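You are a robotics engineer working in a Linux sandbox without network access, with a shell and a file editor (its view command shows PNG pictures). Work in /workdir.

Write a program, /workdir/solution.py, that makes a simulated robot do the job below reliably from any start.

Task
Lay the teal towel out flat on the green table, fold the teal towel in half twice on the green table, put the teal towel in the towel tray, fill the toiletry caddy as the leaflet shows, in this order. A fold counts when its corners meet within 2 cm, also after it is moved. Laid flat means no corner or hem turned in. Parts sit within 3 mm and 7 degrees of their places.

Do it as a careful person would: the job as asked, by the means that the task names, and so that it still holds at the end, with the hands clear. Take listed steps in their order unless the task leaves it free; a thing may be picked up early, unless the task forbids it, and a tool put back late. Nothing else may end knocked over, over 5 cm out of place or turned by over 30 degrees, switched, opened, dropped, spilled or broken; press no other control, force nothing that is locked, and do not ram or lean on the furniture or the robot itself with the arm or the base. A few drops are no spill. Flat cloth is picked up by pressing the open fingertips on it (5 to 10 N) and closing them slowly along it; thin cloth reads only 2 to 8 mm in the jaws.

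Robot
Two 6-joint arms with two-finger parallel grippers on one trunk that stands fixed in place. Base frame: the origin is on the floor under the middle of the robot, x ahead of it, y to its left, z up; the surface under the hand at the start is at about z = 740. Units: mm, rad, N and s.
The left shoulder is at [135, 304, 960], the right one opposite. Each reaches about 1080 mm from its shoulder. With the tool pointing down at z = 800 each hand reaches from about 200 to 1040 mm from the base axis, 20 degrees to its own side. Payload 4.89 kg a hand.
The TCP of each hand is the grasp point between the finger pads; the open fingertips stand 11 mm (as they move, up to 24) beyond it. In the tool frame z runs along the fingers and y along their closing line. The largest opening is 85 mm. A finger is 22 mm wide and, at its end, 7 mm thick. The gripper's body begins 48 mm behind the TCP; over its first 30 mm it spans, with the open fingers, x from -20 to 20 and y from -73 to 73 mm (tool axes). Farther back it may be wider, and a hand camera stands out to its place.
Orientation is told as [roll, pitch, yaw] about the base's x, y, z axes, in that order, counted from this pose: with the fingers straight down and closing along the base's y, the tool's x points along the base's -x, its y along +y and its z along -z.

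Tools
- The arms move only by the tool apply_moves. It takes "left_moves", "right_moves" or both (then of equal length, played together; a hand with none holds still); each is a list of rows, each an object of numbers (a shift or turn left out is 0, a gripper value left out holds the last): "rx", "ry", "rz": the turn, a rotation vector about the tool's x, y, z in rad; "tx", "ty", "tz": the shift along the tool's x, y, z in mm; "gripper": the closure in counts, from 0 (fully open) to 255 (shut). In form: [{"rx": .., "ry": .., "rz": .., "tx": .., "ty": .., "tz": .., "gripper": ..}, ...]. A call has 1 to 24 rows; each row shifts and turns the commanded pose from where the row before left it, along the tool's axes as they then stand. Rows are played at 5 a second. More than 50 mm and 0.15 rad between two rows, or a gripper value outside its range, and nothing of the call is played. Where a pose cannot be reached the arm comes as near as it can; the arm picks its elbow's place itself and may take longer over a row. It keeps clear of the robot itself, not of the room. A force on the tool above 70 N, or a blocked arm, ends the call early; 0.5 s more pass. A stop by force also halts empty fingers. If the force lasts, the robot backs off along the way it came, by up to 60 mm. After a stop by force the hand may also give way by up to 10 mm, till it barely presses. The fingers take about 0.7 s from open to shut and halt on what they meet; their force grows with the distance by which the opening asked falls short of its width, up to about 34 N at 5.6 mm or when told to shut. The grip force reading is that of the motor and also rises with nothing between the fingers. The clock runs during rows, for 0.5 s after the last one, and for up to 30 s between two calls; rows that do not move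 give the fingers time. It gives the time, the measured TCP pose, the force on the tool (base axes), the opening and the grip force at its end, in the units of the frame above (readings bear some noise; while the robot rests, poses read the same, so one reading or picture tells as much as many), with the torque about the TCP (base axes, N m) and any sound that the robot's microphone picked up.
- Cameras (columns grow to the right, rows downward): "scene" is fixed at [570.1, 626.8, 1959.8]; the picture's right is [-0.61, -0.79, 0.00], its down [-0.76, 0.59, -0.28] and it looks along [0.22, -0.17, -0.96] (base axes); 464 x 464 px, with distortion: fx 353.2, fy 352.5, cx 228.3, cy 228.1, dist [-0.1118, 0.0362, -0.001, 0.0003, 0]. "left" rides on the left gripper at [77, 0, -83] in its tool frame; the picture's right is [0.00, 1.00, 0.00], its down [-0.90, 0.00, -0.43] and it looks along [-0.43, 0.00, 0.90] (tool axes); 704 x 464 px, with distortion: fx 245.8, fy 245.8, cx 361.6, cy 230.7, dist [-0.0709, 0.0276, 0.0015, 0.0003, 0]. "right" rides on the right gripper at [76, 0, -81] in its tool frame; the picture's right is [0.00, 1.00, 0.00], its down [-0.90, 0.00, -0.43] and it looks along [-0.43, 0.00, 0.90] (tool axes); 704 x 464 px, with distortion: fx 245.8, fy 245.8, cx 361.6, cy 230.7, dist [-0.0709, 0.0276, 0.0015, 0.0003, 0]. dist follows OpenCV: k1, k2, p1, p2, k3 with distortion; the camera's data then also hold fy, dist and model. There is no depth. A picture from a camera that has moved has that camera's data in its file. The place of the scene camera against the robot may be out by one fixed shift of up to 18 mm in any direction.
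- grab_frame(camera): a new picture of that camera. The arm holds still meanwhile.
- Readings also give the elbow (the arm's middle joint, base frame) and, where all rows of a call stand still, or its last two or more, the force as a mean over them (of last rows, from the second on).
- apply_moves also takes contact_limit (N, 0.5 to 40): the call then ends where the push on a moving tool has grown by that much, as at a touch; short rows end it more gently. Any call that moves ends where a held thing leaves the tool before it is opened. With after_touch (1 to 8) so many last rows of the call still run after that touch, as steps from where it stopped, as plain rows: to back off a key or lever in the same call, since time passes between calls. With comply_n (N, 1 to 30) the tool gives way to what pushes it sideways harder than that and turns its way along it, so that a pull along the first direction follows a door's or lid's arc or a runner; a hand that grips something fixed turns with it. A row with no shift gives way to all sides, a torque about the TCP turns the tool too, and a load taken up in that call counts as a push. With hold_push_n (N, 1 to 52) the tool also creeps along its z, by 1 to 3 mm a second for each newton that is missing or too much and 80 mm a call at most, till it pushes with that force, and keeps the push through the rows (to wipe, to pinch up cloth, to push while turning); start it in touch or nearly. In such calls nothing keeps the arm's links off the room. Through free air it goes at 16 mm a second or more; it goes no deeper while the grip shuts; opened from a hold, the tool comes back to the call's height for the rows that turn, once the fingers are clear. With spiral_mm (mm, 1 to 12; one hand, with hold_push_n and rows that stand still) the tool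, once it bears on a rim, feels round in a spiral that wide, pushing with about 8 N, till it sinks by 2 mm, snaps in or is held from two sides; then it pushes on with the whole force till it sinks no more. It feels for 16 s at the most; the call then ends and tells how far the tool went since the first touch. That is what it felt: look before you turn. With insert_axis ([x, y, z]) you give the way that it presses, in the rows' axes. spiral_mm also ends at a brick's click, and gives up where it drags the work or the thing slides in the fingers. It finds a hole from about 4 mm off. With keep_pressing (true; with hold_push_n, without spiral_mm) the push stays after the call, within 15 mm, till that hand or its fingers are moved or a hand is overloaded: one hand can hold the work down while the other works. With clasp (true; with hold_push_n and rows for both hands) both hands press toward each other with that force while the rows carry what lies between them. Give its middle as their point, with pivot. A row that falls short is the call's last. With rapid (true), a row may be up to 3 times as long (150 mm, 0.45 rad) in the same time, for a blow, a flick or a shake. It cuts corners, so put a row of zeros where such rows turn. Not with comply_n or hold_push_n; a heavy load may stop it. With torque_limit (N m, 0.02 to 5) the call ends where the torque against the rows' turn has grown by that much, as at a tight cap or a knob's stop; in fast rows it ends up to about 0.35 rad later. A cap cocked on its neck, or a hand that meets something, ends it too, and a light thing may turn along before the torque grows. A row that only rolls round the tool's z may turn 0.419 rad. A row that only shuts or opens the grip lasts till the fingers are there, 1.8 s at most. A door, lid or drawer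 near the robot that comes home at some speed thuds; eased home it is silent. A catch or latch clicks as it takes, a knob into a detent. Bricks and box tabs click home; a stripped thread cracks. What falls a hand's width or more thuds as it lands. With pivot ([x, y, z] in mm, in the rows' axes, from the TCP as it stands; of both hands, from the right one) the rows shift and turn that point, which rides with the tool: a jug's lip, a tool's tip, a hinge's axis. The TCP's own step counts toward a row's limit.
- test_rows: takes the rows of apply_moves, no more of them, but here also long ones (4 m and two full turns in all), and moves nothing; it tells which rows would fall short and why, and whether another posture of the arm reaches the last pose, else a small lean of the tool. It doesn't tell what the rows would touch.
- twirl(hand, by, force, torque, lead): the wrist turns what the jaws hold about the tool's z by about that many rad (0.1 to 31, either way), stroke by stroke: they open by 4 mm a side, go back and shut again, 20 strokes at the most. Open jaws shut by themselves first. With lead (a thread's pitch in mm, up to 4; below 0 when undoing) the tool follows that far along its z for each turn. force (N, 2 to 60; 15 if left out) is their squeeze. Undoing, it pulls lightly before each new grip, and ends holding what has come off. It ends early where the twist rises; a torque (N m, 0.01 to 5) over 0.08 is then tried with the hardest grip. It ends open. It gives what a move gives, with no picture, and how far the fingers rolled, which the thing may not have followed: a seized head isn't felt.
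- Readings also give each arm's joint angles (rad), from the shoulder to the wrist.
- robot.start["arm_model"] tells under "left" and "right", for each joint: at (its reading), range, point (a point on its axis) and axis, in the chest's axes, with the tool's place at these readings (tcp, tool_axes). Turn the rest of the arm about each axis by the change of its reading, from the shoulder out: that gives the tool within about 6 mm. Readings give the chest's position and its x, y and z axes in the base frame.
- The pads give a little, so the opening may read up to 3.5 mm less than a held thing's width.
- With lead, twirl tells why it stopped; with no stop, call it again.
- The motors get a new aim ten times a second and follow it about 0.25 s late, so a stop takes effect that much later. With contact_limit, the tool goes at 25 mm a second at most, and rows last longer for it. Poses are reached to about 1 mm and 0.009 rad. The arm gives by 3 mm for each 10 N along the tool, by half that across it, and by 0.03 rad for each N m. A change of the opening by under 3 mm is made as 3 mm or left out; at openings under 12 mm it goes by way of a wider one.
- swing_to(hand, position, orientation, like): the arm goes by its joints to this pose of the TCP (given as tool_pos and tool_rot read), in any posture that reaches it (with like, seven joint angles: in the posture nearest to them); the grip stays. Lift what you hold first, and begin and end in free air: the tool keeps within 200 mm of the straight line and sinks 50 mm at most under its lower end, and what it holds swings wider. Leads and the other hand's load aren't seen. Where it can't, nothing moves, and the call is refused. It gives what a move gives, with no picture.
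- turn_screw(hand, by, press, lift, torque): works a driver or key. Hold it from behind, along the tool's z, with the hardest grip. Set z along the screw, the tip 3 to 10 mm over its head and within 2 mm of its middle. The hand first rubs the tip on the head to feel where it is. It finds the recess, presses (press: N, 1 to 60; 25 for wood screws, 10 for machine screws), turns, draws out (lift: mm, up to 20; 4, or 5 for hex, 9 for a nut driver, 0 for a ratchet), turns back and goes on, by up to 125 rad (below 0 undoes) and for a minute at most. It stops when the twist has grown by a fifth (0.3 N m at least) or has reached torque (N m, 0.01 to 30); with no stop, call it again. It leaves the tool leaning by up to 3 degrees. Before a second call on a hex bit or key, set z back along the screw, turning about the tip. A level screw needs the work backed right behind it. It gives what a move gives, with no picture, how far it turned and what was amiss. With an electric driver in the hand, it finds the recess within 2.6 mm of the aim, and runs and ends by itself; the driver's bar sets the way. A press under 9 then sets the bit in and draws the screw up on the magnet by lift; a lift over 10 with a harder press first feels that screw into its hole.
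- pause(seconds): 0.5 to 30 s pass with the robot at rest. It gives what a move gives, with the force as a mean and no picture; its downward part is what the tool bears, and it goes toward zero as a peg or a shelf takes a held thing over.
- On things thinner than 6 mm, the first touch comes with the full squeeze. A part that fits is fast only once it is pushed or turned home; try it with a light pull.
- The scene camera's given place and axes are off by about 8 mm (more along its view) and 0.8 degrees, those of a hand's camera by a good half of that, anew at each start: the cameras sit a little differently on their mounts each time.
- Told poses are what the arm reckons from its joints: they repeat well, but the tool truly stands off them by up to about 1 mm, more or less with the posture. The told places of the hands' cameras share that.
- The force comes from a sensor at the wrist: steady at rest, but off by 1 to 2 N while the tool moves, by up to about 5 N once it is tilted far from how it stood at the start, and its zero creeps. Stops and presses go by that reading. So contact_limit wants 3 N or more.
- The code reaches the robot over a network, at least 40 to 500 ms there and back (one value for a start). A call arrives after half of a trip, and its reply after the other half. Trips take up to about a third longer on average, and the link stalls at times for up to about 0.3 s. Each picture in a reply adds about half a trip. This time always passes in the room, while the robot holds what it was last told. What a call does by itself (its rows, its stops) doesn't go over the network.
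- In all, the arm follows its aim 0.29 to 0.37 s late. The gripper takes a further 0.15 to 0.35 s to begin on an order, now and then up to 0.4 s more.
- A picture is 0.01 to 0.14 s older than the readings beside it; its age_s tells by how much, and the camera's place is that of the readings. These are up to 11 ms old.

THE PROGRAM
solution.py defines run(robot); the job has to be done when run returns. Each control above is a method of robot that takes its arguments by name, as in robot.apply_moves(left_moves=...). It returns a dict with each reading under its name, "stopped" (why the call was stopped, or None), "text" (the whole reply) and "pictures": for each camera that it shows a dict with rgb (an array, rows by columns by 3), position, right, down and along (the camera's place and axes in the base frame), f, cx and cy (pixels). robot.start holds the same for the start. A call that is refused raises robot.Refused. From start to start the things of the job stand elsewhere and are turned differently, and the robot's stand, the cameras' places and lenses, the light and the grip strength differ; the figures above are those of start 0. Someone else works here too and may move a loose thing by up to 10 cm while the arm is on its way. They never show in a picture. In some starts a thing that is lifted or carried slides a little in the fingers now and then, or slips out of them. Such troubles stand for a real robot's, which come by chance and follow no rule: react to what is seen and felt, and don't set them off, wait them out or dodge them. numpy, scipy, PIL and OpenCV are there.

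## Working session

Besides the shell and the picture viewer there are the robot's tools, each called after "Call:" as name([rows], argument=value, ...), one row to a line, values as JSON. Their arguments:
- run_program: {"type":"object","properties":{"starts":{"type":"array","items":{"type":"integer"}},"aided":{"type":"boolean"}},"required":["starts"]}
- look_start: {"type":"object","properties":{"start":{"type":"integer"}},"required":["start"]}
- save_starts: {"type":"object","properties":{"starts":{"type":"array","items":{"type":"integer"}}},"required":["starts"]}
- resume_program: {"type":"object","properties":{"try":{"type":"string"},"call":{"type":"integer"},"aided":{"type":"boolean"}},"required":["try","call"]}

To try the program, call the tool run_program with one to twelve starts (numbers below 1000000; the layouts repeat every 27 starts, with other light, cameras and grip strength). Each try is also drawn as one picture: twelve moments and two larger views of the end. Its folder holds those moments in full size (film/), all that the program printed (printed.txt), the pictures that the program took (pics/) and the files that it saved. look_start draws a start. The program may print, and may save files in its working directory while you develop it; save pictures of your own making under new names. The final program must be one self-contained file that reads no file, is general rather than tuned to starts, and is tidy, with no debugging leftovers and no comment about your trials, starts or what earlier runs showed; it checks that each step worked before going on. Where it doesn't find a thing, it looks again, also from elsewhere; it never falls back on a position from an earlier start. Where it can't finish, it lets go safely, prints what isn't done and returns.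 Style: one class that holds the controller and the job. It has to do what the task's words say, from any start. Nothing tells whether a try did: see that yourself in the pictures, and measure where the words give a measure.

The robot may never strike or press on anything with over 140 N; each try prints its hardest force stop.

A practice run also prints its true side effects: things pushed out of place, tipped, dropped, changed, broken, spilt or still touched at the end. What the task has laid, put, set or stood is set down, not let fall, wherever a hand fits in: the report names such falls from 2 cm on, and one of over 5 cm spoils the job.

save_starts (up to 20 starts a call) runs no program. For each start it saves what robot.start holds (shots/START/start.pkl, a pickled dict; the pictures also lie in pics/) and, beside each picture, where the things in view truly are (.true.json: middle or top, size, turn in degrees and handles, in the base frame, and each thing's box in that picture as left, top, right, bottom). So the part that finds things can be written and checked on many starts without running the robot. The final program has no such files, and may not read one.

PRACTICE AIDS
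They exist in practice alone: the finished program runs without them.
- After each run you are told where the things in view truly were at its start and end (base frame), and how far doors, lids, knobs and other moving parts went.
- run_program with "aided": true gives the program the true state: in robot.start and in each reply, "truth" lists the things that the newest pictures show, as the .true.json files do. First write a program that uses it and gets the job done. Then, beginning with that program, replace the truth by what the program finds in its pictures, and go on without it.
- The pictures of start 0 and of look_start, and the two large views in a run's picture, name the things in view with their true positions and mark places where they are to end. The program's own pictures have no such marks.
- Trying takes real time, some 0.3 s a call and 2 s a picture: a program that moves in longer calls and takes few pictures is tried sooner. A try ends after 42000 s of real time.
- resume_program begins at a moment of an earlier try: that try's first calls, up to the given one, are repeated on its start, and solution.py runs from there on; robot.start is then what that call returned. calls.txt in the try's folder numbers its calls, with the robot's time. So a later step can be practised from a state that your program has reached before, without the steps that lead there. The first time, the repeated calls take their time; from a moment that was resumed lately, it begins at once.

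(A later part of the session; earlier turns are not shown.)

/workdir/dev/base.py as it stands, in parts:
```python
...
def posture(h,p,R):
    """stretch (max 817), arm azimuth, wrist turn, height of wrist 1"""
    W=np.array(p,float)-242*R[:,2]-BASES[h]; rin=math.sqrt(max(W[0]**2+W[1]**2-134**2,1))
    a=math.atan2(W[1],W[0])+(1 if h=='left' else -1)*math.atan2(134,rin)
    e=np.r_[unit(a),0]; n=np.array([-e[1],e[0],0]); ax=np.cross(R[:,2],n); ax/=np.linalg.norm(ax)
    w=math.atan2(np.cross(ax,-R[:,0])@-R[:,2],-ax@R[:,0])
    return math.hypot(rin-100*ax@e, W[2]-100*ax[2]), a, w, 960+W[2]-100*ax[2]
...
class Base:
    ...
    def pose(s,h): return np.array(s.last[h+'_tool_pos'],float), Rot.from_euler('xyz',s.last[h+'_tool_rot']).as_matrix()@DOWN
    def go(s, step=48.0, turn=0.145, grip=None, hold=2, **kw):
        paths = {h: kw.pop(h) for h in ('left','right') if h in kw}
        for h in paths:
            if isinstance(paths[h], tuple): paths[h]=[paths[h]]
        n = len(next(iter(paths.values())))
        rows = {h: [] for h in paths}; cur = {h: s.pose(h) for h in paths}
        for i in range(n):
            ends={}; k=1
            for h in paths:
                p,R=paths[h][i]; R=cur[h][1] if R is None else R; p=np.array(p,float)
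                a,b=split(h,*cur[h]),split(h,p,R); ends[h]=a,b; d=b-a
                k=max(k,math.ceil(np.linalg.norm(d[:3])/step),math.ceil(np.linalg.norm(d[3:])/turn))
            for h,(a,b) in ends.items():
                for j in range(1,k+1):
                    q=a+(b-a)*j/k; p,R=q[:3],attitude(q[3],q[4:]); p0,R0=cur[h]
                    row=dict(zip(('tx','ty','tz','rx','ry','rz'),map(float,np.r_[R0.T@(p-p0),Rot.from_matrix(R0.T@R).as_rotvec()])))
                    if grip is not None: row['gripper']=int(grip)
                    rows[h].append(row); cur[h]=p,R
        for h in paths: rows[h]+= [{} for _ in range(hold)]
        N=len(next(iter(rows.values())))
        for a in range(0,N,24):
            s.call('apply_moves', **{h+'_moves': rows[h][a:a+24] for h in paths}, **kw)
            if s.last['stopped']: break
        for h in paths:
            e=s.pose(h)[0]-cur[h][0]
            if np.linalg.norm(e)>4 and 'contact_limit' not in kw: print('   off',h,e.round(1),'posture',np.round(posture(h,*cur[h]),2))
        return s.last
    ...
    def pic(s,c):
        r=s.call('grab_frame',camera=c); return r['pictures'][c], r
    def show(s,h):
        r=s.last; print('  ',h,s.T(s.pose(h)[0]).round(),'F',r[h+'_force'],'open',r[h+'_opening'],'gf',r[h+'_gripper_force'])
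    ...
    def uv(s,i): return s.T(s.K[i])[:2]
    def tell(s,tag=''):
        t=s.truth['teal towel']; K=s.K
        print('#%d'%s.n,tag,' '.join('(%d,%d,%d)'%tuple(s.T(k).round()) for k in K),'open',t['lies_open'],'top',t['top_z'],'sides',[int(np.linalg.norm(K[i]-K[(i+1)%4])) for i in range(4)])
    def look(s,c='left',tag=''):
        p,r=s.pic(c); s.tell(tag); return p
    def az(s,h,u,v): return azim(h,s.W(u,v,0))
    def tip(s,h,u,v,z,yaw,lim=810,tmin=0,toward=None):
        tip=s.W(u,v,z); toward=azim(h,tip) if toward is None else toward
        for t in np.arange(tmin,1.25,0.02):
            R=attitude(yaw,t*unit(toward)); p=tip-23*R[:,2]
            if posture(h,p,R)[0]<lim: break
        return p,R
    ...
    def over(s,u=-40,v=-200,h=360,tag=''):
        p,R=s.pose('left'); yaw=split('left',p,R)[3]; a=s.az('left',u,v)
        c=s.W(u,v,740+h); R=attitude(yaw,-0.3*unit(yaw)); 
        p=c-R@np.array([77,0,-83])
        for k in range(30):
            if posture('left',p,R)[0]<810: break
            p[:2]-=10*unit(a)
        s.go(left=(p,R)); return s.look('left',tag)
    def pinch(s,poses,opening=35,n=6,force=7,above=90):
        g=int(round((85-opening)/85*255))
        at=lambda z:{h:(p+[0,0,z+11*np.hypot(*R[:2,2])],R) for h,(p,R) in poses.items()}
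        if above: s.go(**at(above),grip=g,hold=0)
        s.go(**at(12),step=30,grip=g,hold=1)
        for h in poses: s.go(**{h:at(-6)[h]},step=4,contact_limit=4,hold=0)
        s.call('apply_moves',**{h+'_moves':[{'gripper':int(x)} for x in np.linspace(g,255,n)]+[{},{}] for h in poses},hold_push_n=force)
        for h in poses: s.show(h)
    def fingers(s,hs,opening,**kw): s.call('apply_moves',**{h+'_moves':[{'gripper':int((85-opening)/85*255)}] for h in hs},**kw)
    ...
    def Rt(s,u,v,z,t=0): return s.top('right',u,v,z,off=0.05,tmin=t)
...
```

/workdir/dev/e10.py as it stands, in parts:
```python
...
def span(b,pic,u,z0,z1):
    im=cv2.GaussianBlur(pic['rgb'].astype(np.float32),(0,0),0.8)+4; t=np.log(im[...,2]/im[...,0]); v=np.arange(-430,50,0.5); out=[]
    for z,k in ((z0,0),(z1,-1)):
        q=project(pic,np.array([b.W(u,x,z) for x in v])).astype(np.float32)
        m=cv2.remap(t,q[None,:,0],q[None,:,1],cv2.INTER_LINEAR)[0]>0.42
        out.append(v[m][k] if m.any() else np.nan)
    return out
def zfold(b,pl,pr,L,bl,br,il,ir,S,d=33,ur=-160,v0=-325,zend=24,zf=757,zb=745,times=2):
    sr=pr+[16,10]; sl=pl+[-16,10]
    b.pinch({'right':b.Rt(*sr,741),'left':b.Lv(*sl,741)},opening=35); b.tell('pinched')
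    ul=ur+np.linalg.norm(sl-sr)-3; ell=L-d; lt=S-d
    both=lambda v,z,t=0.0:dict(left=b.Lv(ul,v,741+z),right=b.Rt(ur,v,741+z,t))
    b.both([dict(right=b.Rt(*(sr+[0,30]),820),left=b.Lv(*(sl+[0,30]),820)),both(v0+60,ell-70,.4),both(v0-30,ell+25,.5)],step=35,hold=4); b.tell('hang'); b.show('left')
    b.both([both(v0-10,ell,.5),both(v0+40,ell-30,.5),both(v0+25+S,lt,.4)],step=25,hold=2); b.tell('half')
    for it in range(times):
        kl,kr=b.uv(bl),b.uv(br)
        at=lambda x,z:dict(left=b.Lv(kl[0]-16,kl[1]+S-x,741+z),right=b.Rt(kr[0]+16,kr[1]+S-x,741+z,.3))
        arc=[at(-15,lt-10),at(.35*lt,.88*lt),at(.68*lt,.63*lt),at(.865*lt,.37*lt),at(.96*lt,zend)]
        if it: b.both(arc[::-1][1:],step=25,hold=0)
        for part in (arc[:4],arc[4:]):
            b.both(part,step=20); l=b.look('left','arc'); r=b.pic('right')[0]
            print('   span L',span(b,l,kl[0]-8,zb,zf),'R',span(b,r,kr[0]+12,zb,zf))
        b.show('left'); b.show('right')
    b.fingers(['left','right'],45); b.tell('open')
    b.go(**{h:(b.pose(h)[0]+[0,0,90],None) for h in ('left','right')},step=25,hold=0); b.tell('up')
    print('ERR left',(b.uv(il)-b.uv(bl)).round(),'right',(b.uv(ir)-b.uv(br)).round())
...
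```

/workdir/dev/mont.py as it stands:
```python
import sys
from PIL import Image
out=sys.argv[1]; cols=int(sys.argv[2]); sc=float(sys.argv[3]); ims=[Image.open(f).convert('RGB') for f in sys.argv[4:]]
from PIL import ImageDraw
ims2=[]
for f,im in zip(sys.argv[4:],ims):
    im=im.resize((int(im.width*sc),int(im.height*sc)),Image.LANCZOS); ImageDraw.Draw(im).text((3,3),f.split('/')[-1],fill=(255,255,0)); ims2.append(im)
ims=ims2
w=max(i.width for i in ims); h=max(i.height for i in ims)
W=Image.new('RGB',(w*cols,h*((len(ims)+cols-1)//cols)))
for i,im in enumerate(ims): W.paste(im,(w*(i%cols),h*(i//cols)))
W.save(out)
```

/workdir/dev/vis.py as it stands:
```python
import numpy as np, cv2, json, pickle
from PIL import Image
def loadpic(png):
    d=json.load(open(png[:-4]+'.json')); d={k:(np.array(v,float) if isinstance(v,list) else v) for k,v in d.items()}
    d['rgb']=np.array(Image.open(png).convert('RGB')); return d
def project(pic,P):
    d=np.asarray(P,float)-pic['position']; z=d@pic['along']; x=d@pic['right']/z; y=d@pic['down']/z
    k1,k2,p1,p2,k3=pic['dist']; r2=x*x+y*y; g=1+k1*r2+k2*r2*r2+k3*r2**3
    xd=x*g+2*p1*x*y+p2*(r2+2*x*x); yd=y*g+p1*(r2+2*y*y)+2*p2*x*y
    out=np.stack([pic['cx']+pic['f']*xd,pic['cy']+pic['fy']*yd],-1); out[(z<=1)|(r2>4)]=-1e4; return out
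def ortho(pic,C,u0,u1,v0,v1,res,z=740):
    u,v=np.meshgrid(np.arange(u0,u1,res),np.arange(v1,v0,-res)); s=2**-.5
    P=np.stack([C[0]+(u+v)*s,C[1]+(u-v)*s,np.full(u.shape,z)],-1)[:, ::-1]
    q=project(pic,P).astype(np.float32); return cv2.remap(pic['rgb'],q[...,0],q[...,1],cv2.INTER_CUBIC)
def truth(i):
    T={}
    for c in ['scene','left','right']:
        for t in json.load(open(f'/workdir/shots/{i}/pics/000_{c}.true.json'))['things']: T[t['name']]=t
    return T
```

Call:
resume_program(try="012_start0", call=86, aided=true)

```text
start 0: the program ran to its end; ended at 239 s after 29 calls; force stops 0; side effects: none; picture: runs/013_start0/film.png
truly, at the start (base frame, mm): teal towel middle [816.0, 455.0, 764.0], its own corners [[929.0, 456.0, 743.0], [792.0, 402.0, 742.0], [774.0, 332.0, 749.0], [836.0, 606.0, 746.0]], 26% lying open; green table top [958.0, 315.0, 740.0], turned -135.0 degrees; towel tray inside top [1087.0, 709.0, 746.0], turned -140.0 degrees; toiletry caddy middle [656.0, 150.0, 759.0], turned -135.0 degrees; shampoo bottle middle [634.0, 284.0, 787.0], turned -135.0 degrees; conditioner bottle middle [497.0, 162.0, 787.0], turned -158.0 degrees; shower gel bottle middle [578.0, 228.0, 787.0], turned -135.0 degrees; body lotion bottle middle [460.0, 209.0, 787.0], turned -175.0 degrees; soap dish middle [585.0, 333.0, 759.0], turned -135.0 degrees; lavender soap middle [535.0, 383.0, 758.0], turned -135.0 degrees; cotton bud pot middle [533.0, 260.0, 774.0], turned -112.0 degrees; pot lid middle [456.0, 320.0, 757.0], turned -138.0 degrees; lip balm tin middle [400.0, 268.0, 760.0], turned -82.0 degrees; toiletries board middle [580.0, 226.0, 744.0], turned -135.0 degrees
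truly, at the end (base frame, mm): teal towel middle [768.0, 342.0, 762.0], its own corners [[689.0, 303.0, 750.0], [788.0, 429.0, 759.0], [784.0, 450.0, 743.0], [834.0, 425.0, 743.0]], 27% lying open; green table top [958.0, 315.0, 740.0], turned -135.0 degrees; towel tray inside top [1087.0, 709.0, 746.0], turned -140.0 degrees; toiletry caddy middle [656.0, 150.0, 759.0], turned -135.0 degrees; shampoo bottle middle [634.0, 284.0, 787.0], turned -135.0 degrees; conditioner bottle middle [497.0, 162.0, 787.0], turned -158.0 degrees; shower gel bottle middle [578.0, 228.0, 787.0], turned -135.0 degrees; body lotion bottle middle [460.0, 209.0, 787.0], turned -175.0 degrees; soap dish middle [585.0, 333.0, 759.0], turned -135.0 degrees; lavender soap middle [535.0, 383.0, 758.0], turned -135.0 degrees; cotton bud pot middle [533.0, 260.0, 774.0], turned -112.0 degrees; pot lid middle [456.0, 320.0, 757.0], turned -138.0 degrees; lip balm tin middle [400.0, 268.0, 760.0], turned -82.0 degrees; toiletries board middle [580.0, 226.0, 744.0], turned -135.0 degrees; caddy leaflet middle [1043.0, 43.0, 873.0], turned -149.0 degrees
 [ 4.4068e+02  2.8000e-01 -1.0700e+00  1.0230e+03]
   off right [ 1.  -1.3 61.1] posture [ 8.0822e+02  7.3000e-01 -3.0900e+00  9.7314e+02]
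   left [-154. -333.  770.] F [1.8, 0.2, 6.5] open 8.1 gf 7.2
   right [-156. -195.  772.] F [-1.7, 0.9, 6.5] open 7.1 gf 7.3
0.05, 0.01]
right_opening: 7.1
right_gripper_force: 7.3
right_joint angles: [0.723, 1.442, 0.0, 0.272, 2.096, 1.538, 3.061]
right_elbow: [371.1, -135.9, 1015.0]
left joints allow a turn about the tool's z of: [1.92, -4.014]
right joints allow a turn about the tool's z of: [0.0, -6.109]
chest position: [-0.2, -0.1, 960.0]
chest axes: [[1.0, 0.0, 0.0003], [0.0, 1.0, 0.0002], [-0.0003, -0.0002, 1.0]]
   left [-154. -333.  770.] F [1.9, 0.1, 6.5] open 8.1 gf 7.3
   right [-156. -195.  772.] F [-1.8, 0.8, 7.0] open 7.1 gf 6.7
#9 pinched (-154,-338,768) (-162,-353,744) (113,-366,744) (114,-360,751) open 0.49 top 768.0 sides [29, 275, 9, 269]
   off left [ -59.9  -63.9 -133.7] posture [ 6.4603e+02  4.3000e-01 -2.7900e+00  1.3010e+03]
   off right [ 159.6 -153.2 -150. ] posture [8.07020e+02 9.20000e-01 3.05000e+00 1.14919e+03]
#13 hang (-121,-176,901) (-76,-373,899) (49,-301,745) (-44,-305,752) open 0.25 top 923.0 sides [202, 211, 93, 211]
   left [ -85. -357.  925.] F [0.8, -2.0, -0.9] open 3.7 gf 33.9
   right [-147. -139.  902.] F [-1.8, 2.3, 0.4] open 3.2 gf 33.7
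   off left [-70.7  70.8  92.9] posture [ 6.9386e+02  1.8000e-01 -2.5400e+00  1.1210e+03]
   off right [-83.   97.4 114.1] posture [ 8.08420e+02  6.90000e-01 -3.05000e+00  1.04924e+03]
#17 half (-121,-319,988) (22,-262,946) (-30,-224,746) (-14,-246,796) open 0.13 top 998.0 sides [159, 210, 56, 231]
#20 arc (-173,-169,801) (-28,-180,795) (-28,-218,743) (-11,-165,743) open 0.25 top 813.0 sides [146, 64, 55, 172]
   span L [np.float64(-244.5), np.float64(-109.0)] R [np.float64(-155.0), np.float64(-178.5)]
#23 arc (-170,-182,777) (-30,-192,774) (-28,-218,743) (-10,-165,743) open 0.25 top 807.0 sides [141, 40, 55, 164]
   span L [np.float64(-245.5), np.float64(-114.5)] R [nan, nan]
   left [ -49. -190.  800.] F [0.2, -0.6, -0.1] open 3.7 gf 34.1
   right [-193. -188.  799.] F [0.3, 0.8, 1.2] open 2.3 gf 33.7
#25 open (-184,-205,776) (-40,-202,762) (-28,-218,743) (-11,-165,743) open 0.26 top 806.0 sides [144, 28, 56, 180]
#26 up (-199,-182,750) (-40,-201,759) (-28,-218,743) (-10,-165,743) open 0.27 top 807.0 sides [160, 26, 55, 189]
#29 fold2 (-199,-182,750) (-40,-201,759) (-28,-218,743) (-10,-165,743) open 0.27 top 807.0 sides [160, 26, 55, 189]
```

```bash
cd /workdir; R=$(ls -d runs/* | tail -1); cat $R/printed.txt; python3 dev/mont.py pics/a.png 2 0.8 $(ls $R/pics/*.png | tail -8)
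```

```text
#1  (-163,-350,752) (-167,-359,749) (128,-357,744) (129,-351,751) open 0.52 top 760.0 sides [10, 294, 9, 292]
   off left [-0.2 -0.6 52.2] posture [ 4.4068e+02  2.8000e-01 -1.0700e+00  1.0230e+03]
   off right [ 1.  -1.3 61.1] posture [ 8.0822e+02  7.3000e-01 -3.0900e+00  9.7314e+02]
   left [-154. -333.  770.] F [1.8, 0.2, 6.5] open 8.1 gf 7.2
   right [-156. -195.  772.] F [-1.7, 0.9, 6.5] open 7.1 gf 7.3
0.05, 0.01]
right_opening: 7.1
right_gripper_force: 7.3
right_joint angles: [0.723, 1.442, 0.0, 0.272, 2.096, 1.538, 3.061]
right_elbow: [371.1, -135.9, 1015.0]
left joints allow a turn about the tool's z of: [1.92, -4.014]
right joints allow a turn about the tool's z of: [0.0, -6.109]
chest position: [-0.2, -0.1, 960.0]
chest axes: [[1.0, 0.0, 0.0003], [0.0, 1.0, 0.0002], [-0.0003, -0.0002, 1.0]]
   left [-154. -333.  770.] F [1.9, 0.1, 6.5] open 8.1 gf 7.3
   right [-156. -195.  772.] F [-1.8, 0.8, 7.0] open 7.1 gf 6.7
#9 pinched (-154,-338,768) (-162,-353,744) (113,-366,744) (114,-360,751) open 0.49 top 768.0 sides [29, 275, 9, 269]
   off left [ -59.9  -63.9 -133.7] posture [ 6.4603e+02  4.3000e-01 -2.7900e+00  1.3010e+03]
   off right [ 159.6 -153.2 -150. ] posture [8.07020e+02 9.20000e-01 3.05000e+00 1.14919e+03]
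#13 hang (-121,-176,901) (-76,-373,899) (49,-301,745) (-44,-305,752) open 0.25 top 923.0 sides [202, 211, 93, 211]
   left [ -85. -357.  925.] F [0.8, -2.0, -0.9] open 3.7 gf 33.9
   right [-147. -139.  902.] F [-1.8, 2.3, 0.4] open 3.2 gf 33.7
   off left [-70.7  70.8  92.9] posture [ 6.9386e+02  1.8000e-01 -2.5400e+00  1.1210e+03]
   off right [-83.   97.4 114.1] posture [ 8.08420e+02  6.90000e-01 -3.05000e+00  1.04924e+03]
#17 half (-121,-319,988) (22,-262,946) (-30,-224,746) (-14,-246,796) open 0.13 top 998.0 sides [159, 210, 56, 231]
#20 arc (-173,-169,801) (-28,-180,795) (-28,-218,743) (-11,-165,743) open 0.25 top 813.0 sides [146, 64, 55, 172]
   span L [np.float64(-244.5), np.float64(-109.0)] R [np.float64(-155.0), np.float64(-178.5)]
#23 arc (-170,-182,777) (-30,-192,774) (-28,-218,743) (-10,-165,743) open 0.25 top 807.0 sides [141, 40, 55, 164]
   span L [np.float64(-245.5), np.float64(-114.5)] R [nan, nan]
   left [ -49. -190.  800.] F [0.2, -0.6, -0.1] open 3.7 gf 34.1
   right [-193. -188.  799.] F [0.3, 0.8, 1.2] open 2.3 gf 33.7
#25 open (-184,-205,776) (-40,-202,762) (-28,-218,743) (-11,-165,743) open 0.26 top 806.0 sides [144, 28, 56, 180]
#26 up (-199,-182,750) (-40,-201,759) (-28,-218,743) (-10,-165,743) open 0.27 top 807.0 sides [160, 26, 55, 189]
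#29 fold2 (-199,-182,750) (-40,-201,759) (-28,-218,743) (-10,-165,743) open 0.27 top 807.0 sides [160, 26, 55, 189]
```

View /workdir/pics/a.png

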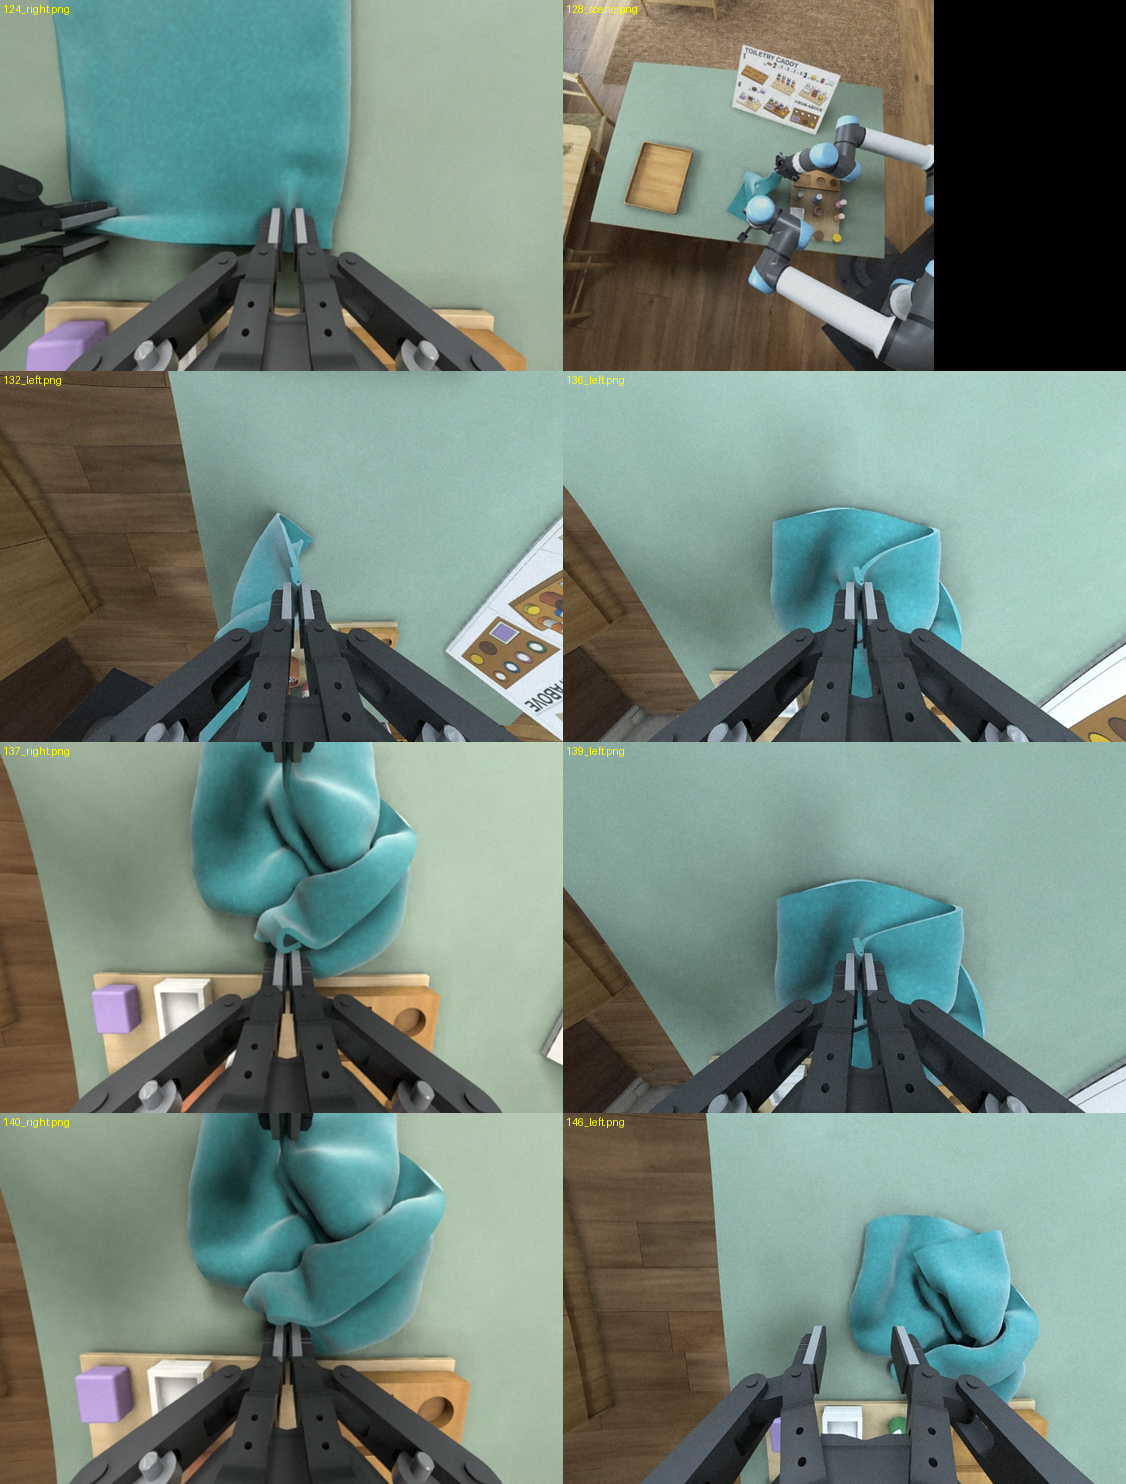

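```bash
cd /workdir; for r in runs/00[3-9]* ; do echo == $r; grep -n "gf\|pinched\|ERR" $r/printed.txt | cut -c1-170; done; echo; sed -n '87,116p' runs/013_start0/calls.txt
```

```text
== runs/003_start0
38:   left [833.0, 582.1, 800.6] [-0.002, 0.004, 0.002] F [-0.2, -0.1, -0.1] open 42.1 gf 0.1
89:   left [832.4, 582.5, 896.3] [-0.002, 0.001, 0.0] F [-0.6, -0.1, -0.9] open 4.4 gf 33.8
94:   left [819.1, 482.8, 1214.6] [-0.002, -0.003, 0.0] F [0.1, 0.4, -0.5] open 4.4 gf 34.2
== runs/004_start0
4:   left [834.1, 591.8, 767.0] [0.002, -0.002, -0.131] F [-0.4, 0.1, 1.7] open 34.7 gf 0.1
5:   left [834.7, 591.1, 767.2] [0.002, -0.005, -0.132] F [0.2, -1.7, 7.4] open 3.9 gf 33.3
== runs/005_start0
4:   left [915.9, 456.5, 769.7] [0.005, -0.002, 0.046] F [-1.1, -0.5, 5.9] open 7.6 gf 8.7
18:   right [724.4, 268.6, 780.3] [-0.033, 0.225, -2.573] F [-1.9, -1.2, 5.4] open 0.0 gf 27.3
19:   left [851.2, 363.9, 774.9] [0.005, -0.014, 0.782] F [-1.7, 3.0, 6.6] open 2.1 gf 33.8
20:pinched corners uv [(-204, -123, 744), (-57, -164, 742), (-140, -154, 743), (-31, -110, 756)] open 0.2 top 809.0 sides [152, 84, 118, 173]
28:   left [762.8, 667.9, 1119.9] [0.0, 0.002, 0.782] F [0.2, -0.4, -0.9] open 2.1 gf 33.5
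29:   right [595.9, 486.2, 1102.9] [-0.48, 0.827, -2.773] F [-0.7, 0.6, 0.7] open 0.0 gf 27.5
== runs/006_start0
2:   left [ 110. -284.  768.] F [0.4, -0.8, 6.0] open 4.4 gf 33.9
== runs/007_start0
5:   right [-131. -266. 1011.] F [-1.2, 0.8, 1.1] open 2.8 gf 33.5
9:   left [ 102.  -87. 1211.] F [-11.0, -12.3, 2.7] open 5.3 gf 34.2
10:   right [-163.  -80. 1202.] F [8.8, 12.1, -1.5] open 2.8 gf 33.8
18:   right [-169. -120.  769.] F [-1.3, 0.8, 7.2] open 5.3 gf 5.3
19:   left [ 107. -102.  768.] F [-1.3, -0.5, 6.8] open 5.3 gf 7.2
20:#23 pinched (-155,-442,662) (-168,-119,741) (121,-88,746) (141,-436,674) open 0.8 top 754.0 sides [332, 290, 355, 296]
== runs/008_start0
2:   right [-148.   36.  769.] F [-0.9, 2.2, 7.4] open 3.7 gf 33.4
3:   left [118.  25. 770.] F [-1.9, -1.4, 6.6] open 6.4 gf 4.2
4:#6 pinched (-172,-350,744) (-148,37,743) (134,43,760) (124,-361,743) open 0.96 top 760.0 sides [388, 281, 404, 296]
6:   left [ 112. -352.  776.] F [0.0, -2.9, 7.0] open 3.9 gf 34.1
7:   right [-166. -343.  773.] F [2.2, -0.6, 7.8] open 3.7 gf 33.5
11:   left [ 114. -285.  770.] F [-2.4, -1.2, 6.5] open 8.5 gf 24.8
12:#19 pinched (-156,-356,743) (-154,-371,759) (135,-400,746) (136,-366,744) open 0.49 top 763.0 sides [21, 290, 34, 292]
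== runs/009_start0
2:   left [  96. -347.  772.] F [-0.4, 0.0, 2.0] open 0.0 gf 26.8
3:   left [  96. -323.  772.] F [-1.6, 1.1, 2.3] open 0.0 gf 26.8
6:   left [-139. -328.  771.] F [0.0, -0.3, 2.0] open 0.0 gf 27.5
7:   left [-141. -316.  772.] F [-1.3, 1.2, 2.3] open 0.0 gf 27.1
11:   left [ 115. -278.  770.] F [-1.7, -0.1, 7.4] open 8.5 gf 19.4
12:#16 pinched (-156,-353,743) (-154,-368,759) (139,-391,743) (139,-356,745) open 0.5 top 762.0 sides [21, 294, 35, 295]
14:   left [-120. -268.  781.] F [-0.2, 0.2, 2.7] open 8.1 gf 18.8
16:   left [ -86. -354.  777.] F [-1.4, -0.6, 7.5] open 8.7 gf 33.4
17:#27 pinched4 (-152,-361,743) (-143,-380,752) (-132,-380,775) (-124,-345,773) open 0.26 top 791.0 sides [23, 25, 36, 43]
20:   left [ -86. -254. 1009.] F [-0.8, 0.4, -1.1] open 8.5 gf 33.8
27:   left [ 338. -265.  795.] F [-0.7, -0.6, 0.1] open 7.6 gf 31.8

87 171.4 s grab_frame
88 174.7 s apply_moves
89 176.4 s apply_moves
90 177.4 s apply_moves
91 181.8 s apply_moves
92 186.8 s apply_moves
93 200.0 s apply_moves
94 200.9 s apply_moves
95 201.1 s grab_frame
96 202.7 s apply_moves
97 208.2 s apply_moves
98 210.3 s apply_moves
99 210.4 s grab_frame
100 215.1 s apply_moves
101 217.4 s apply_moves
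102 218.6 s apply_moves
103 218.8 s grab_frame
104 224.4 s apply_moves
105 229.3 s apply_moves
106 229.5 s grab_frame
107 229.7 s grab_frame
108 231.5 s apply_moves
109 231.7 s grab_frame
110 232.0 s grab_frame
111 233.8 s apply_moves
112 235.5 s apply_moves
113 237.4 s apply_moves
114 239.2 s apply_moves
115 239.3 s grab_frame
```

```bash
cd /workdir; cat > dev/lay.py <<'EOF'
import sys; sys.path.insert(0,'dev')
from vis import *
import matplotlib; matplotlib.use('Agg')
import matplotlib.pyplot as plt
fig,ax=plt.subplots(4,4,figsize=(20,13)); ax=ax.ravel()
for i in range(14):
    T=truth(i); C=np.array(T['green table']['top'][:2]); U=np.array([1,1])/2**.5; V=np.array([1,-1])/2**.5
    f=lambda p:np.array([-(np.array(p[:2])-C)@U,(np.array(p[:2])-C)@V])
    a=ax[i]
    for n,t in T.items():
        if 'size' not in t: continue
        c=f(t.get('centre') or t['top']); y=np.radians(t['yaw']+135); M=np.array([[np.cos(y),-np.sin(y)],[np.sin(y),np.cos(y)]]); s=np.array(t['size'][:2])/2
        col={'sham':'g','cond':'m','show':'b','body':'orange','cott':'brown','lip ':'y','pot ':'k','lave':'purple'}.get(n[:4],'gray')
        if 'bottle' in n or 'pot' in n or 'tin' in n: a.add_patch(plt.Circle(c,s[0],color=col,fill=t['tilt']<10))
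        else: P=c+np.array([[1,1],[1,-1],[-1,-1],[-1,1],[1,1]])*s@M.T; a.plot(*P.T,color=col)
    for b,r in (((60,420),'r'),((60,-420),'b')):
        for R in (925,1005): a.add_patch(plt.Circle(f(b),R,color=r,fill=False,lw=.5))
    a.set_xlim(-520,600); a.set_ylim(-450,200); a.set_aspect(1); a.set_title(str(i)); a.grid(alpha=.3)
plt.tight_layout(); plt.savefig('pics/a.png',dpi=80)
EOF
python3 dev/lay.py
```

```text
Traceback (most recent call last):
  File "/workdir/dev/lay.py", line 3, in <module>
    import matplotlib; matplotlib.use('Agg')
    ^^^^^^^^^^^^^^^^^
ModuleNotFoundError: No module named 'matplotlib'
```

View /workdir/pics/a.png

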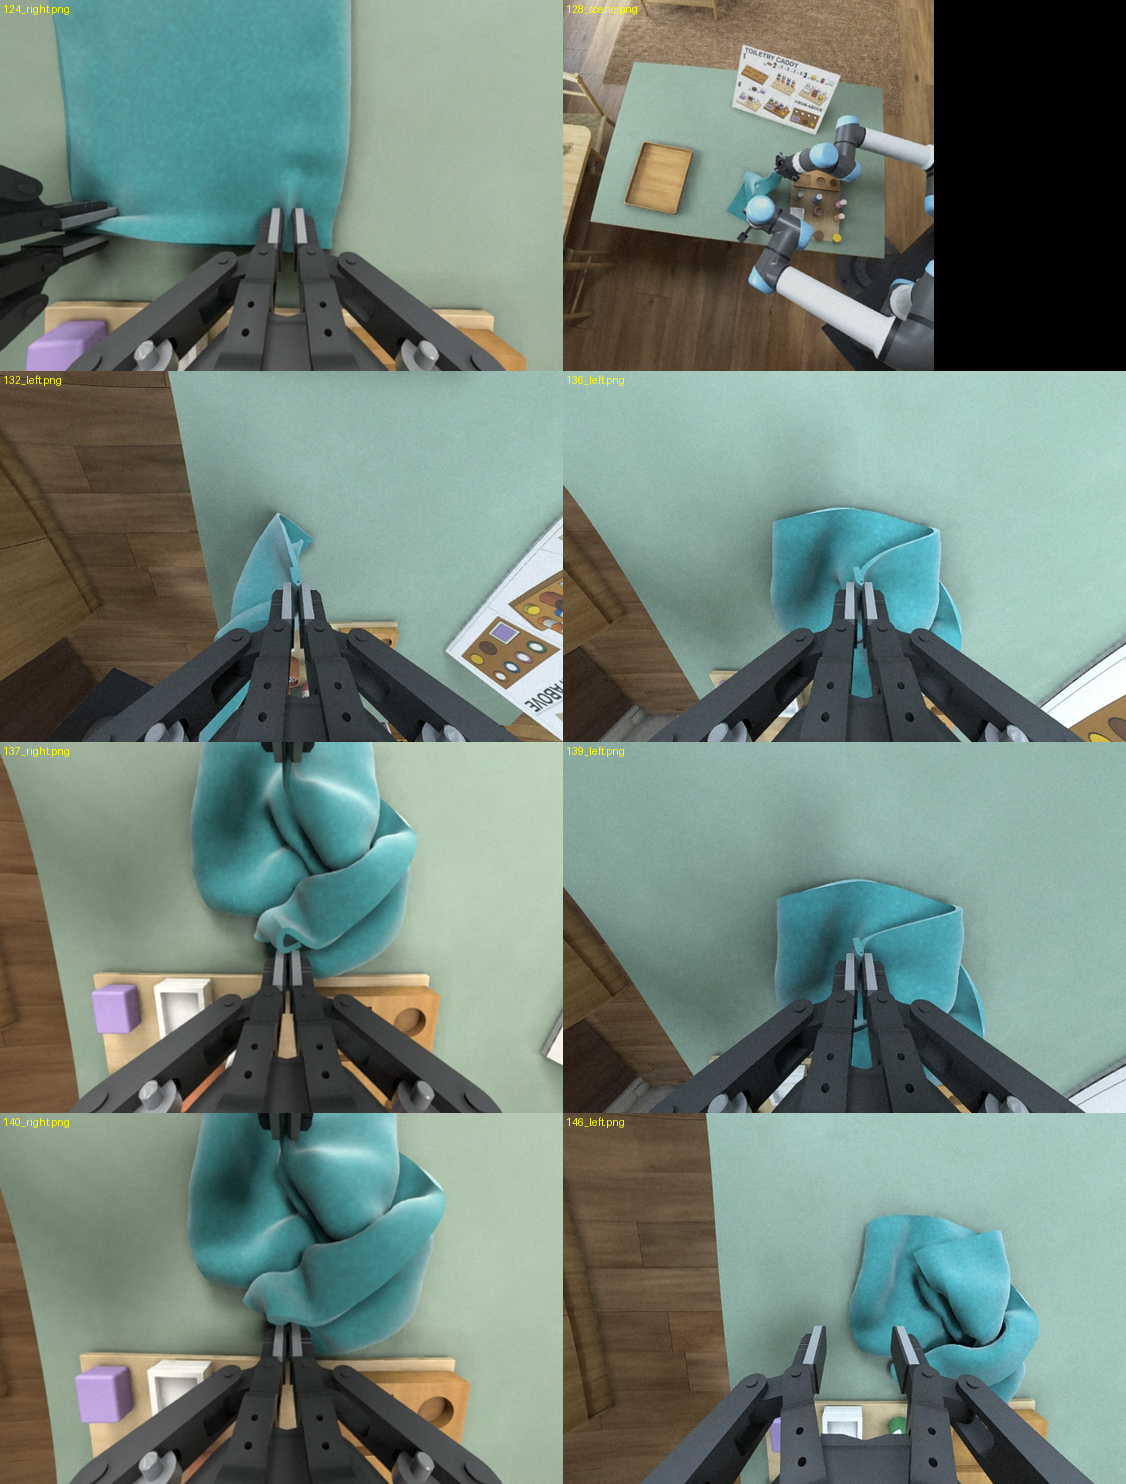

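```bash
cd /workdir; cat > dev/lay.py <<'EOF'
import sys; sys.path.insert(0,'dev')
from vis import *
out=np.full((4*290,4*460,3),255,np.uint8); k=0.42
for i in range(14):
    T=truth(i); C=np.array(T['green table']['top'][:2]); U=np.array([1,1])/2**.5; V=np.array([1,-1])/2**.5
    f=lambda p:np.array([-(np.array(p[:2])-C)@U,(np.array(p[:2])-C)@V])
    a=np.full((288,458,3),245,np.uint8); px=lambda p:np.round((np.array(p)*[1,-1]+[540,230])*k*8).astype(np.int32)
    for x in range(-500,600,100): cv2.line(a,tuple(px((x,-500))),tuple(px((x,300))),(220,220,220) if x else (150,150,150),1,shift=3)
    for x in range(-400,300,100): cv2.line(a,tuple(px((-600,x))),tuple(px((600,x))),(220,220,220) if x else (150,150,150),1,shift=3)
    for n,t in T.items():
        if 'size' not in t: continue
        c=f(t.get('centre') or t['top']); y=np.radians(t['yaw']+135); M=np.array([[np.cos(y),-np.sin(y)],[np.sin(y),np.cos(y)]]); s=np.array(t['size'][:2])/2
        col={'sham':(0,160,0),'cond':(255,0,255),'show':(0,0,255),'body':(255,140,0),'cott':(160,60,20),'lip ':(200,200,0),'pot ':(0,0,0),'lave':(150,0,200)}.get(n[:4],(90,90,90))
        if 'bottle' in n or 'pot' in n or 'tin' in n: cv2.circle(a,tuple(px(c)),int(s[0]*k*8),col,-1 if t['tilt']<10 else 1,cv2.LINE_AA,3)
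        else: cv2.polylines(a,[px(c+np.array([[1,1],[1,-1],[-1,-1],[-1,1]])*s@M.T)],True,col,1,cv2.LINE_AA,3)
    for b,r in (((60,420),(255,0,0)),((60,-420),(0,0,255))):
        for R in (925,1005): cv2.circle(a,tuple(px(f(b))),int(R*k*8),r,1,cv2.LINE_AA,3)
    cv2.putText(a,str(i),(5,20),0,.7,(0,0,0),2); out[i//4*290:i//4*290+288,i%4*460:i%4*460+458]=a
Image.fromarray(out).save('pics/a.png')
EOF
python3 dev/lay.py
```

```text
(no output)
```

View /workdir/pics/a.png

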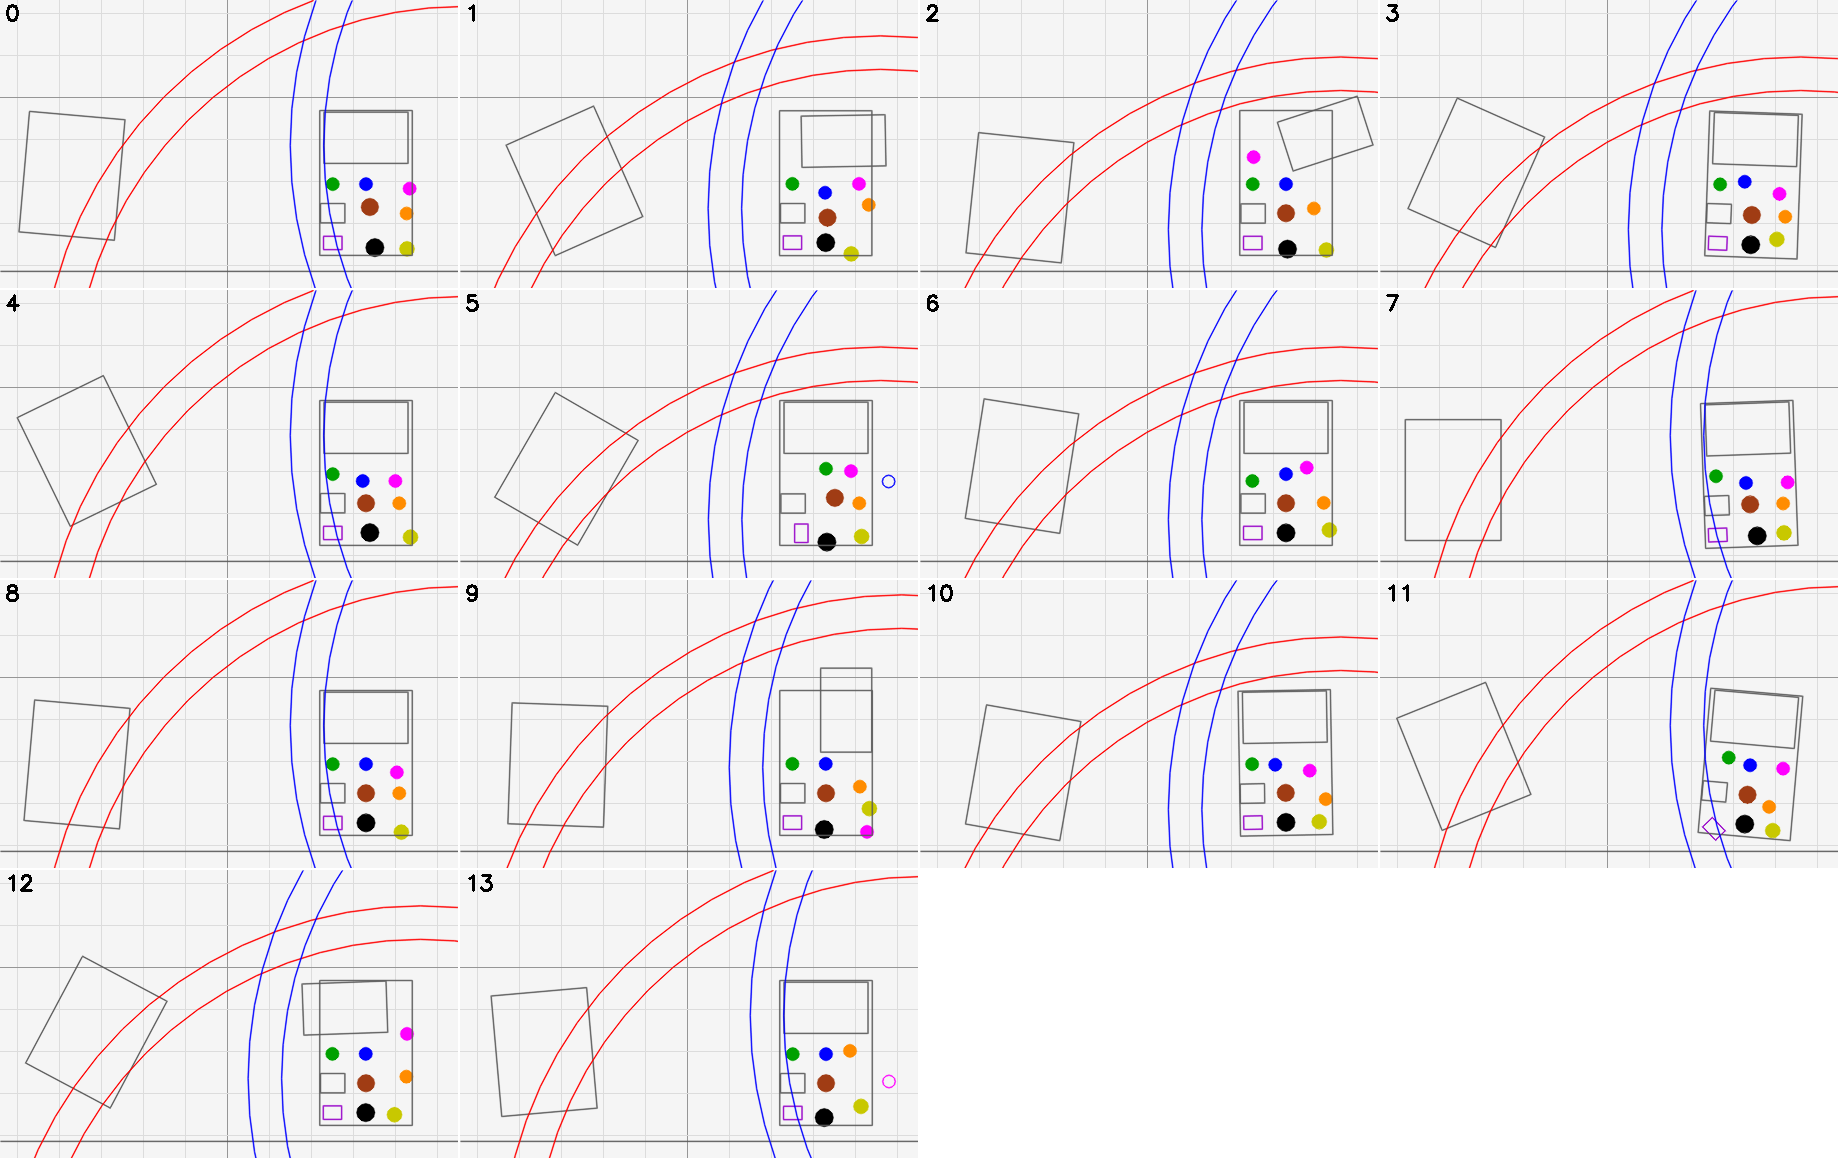

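```bash
cd /workdir; python3 - <<'EOF'
s=open('dev/base.py').read()
s=s.replace("print('   off',h,e.round(1),'posture',np.round(posture(h,*cur[h]),2))","print('   off',h,e.round(1),'posture',np.round(posture(h,*cur[h]),2).tolist(),s.last['text'][:200].replace('\\n',' | '))")
s=s.replace("for x in np.linspace(g,255,n)]+[{},{}]","for x in list(np.linspace(g,210,n-1))+[255]]+[{},{},{}]")
open('dev/base.py','w').write(s)
s=open('dev/e10.py').read()
head=s[:s.index('def zfold')]
open('dev/e12.py','w').write(head+'''
def Rq(b,u,v,z,back=0.0,t=0):
    hd=b.az('right',u,v)+0.08
    return b.tip('right',u,v,z,hd+math.pi+back,tmin=t,toward=hd)
def Lq(b,u,v,z,back=0.0,t=0): return b.tip('left',u,v,z,math.pi/4+math.pi+back,tmin=t,toward=math.pi/4+back-math.pi/2)
def run(robot):
    b=Base(robot); b.tell()
    sl=np.array([-153,-335.]); sr=np.array([-147,-188.])
    b.go(left=Lq(b,*sl,920,math.pi/2,.22),right=Rq(b,*sr,920,math.pi/2-.1),hold=0)
    b.pinch({'left':Lq(b,*sl,748,math.pi/2,.22),'right':Rq(b,*sr,752,math.pi/2-.1)},opening=40,above=0)
    b.look('right','pinched'); b.pic('left')
    w=np.linalg.norm(sl-sr)-2; ur=-135; v0=-330; d=33; ell=295-d; S=145; lt=S-d
    def turned(f,r,z,t=.3):
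        a=f*math.pi/2; l=r+w*np.array([math.sin(a),-math.cos(a)])
        return dict(left=Lq(b,*l,741+z,math.pi/2-a,.22*(1-f)),right=Rq(b,*r,741+z,(math.pi/2-.1)*(1-f),t))
    b.both([turned(0,sr+[15,0],60)],step=20); b.show('left'); b.show('right'); b.tell('lifted')
    b.both([turned(.25,np.array([-120,-220]),180),turned(.5,np.array([-120,-270]),ell+30),turned(1,np.array([ur,v0-30]),ell+30)],step=30,hold=4); b.look('scene','hang'); b.show('left'); b.show('right')
    both=lambda v,z:turned(1,np.array([ur,v]),z)
    b.both([both(v0-10,ell),both(v0+40,ell-30),both(v0+25+S,lt)],step=25,hold=2); b.look('left','half')
    kl=(b.uv(2)+b.uv(3))/2; zend=36
    at=lambda x,z:turned(1,np.array([kl[0]-20-w,kl[1]+S-x]),z)
    arc=[at(-15,lt-5),at(.35*lt,.92*lt),at(.68*lt,.72*lt),at(.865*lt,.3*lt+zend*.6),at(.96*lt,zend)]
    for part in (arc[:4],arc[4:]):
        b.both(part,step=20); l=b.look('left','arc'); r=b.pic('right')[0]
        print('   span L',span(b,l,kl[0]-8,750,765),'R',span(b,r,kl[0]-180,750,765))
    b.show('left'); b.show('right')
    b.fingers(['left','right'],45); b.tell('open')
    b.go(**{h:(b.pose(h)[0]+[0,0,90],None) for h in ('left','right')},step=25,hold=0); b.tell('up')
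    b.go(right=b.Rt(-300,-100,950,0.2))
    b.over(u=-60,v=-260,h=220,tag='fold2')
''')
EOF
cat dev/base.py dev/e12.py > solution.py
```

```text
(no output)
```

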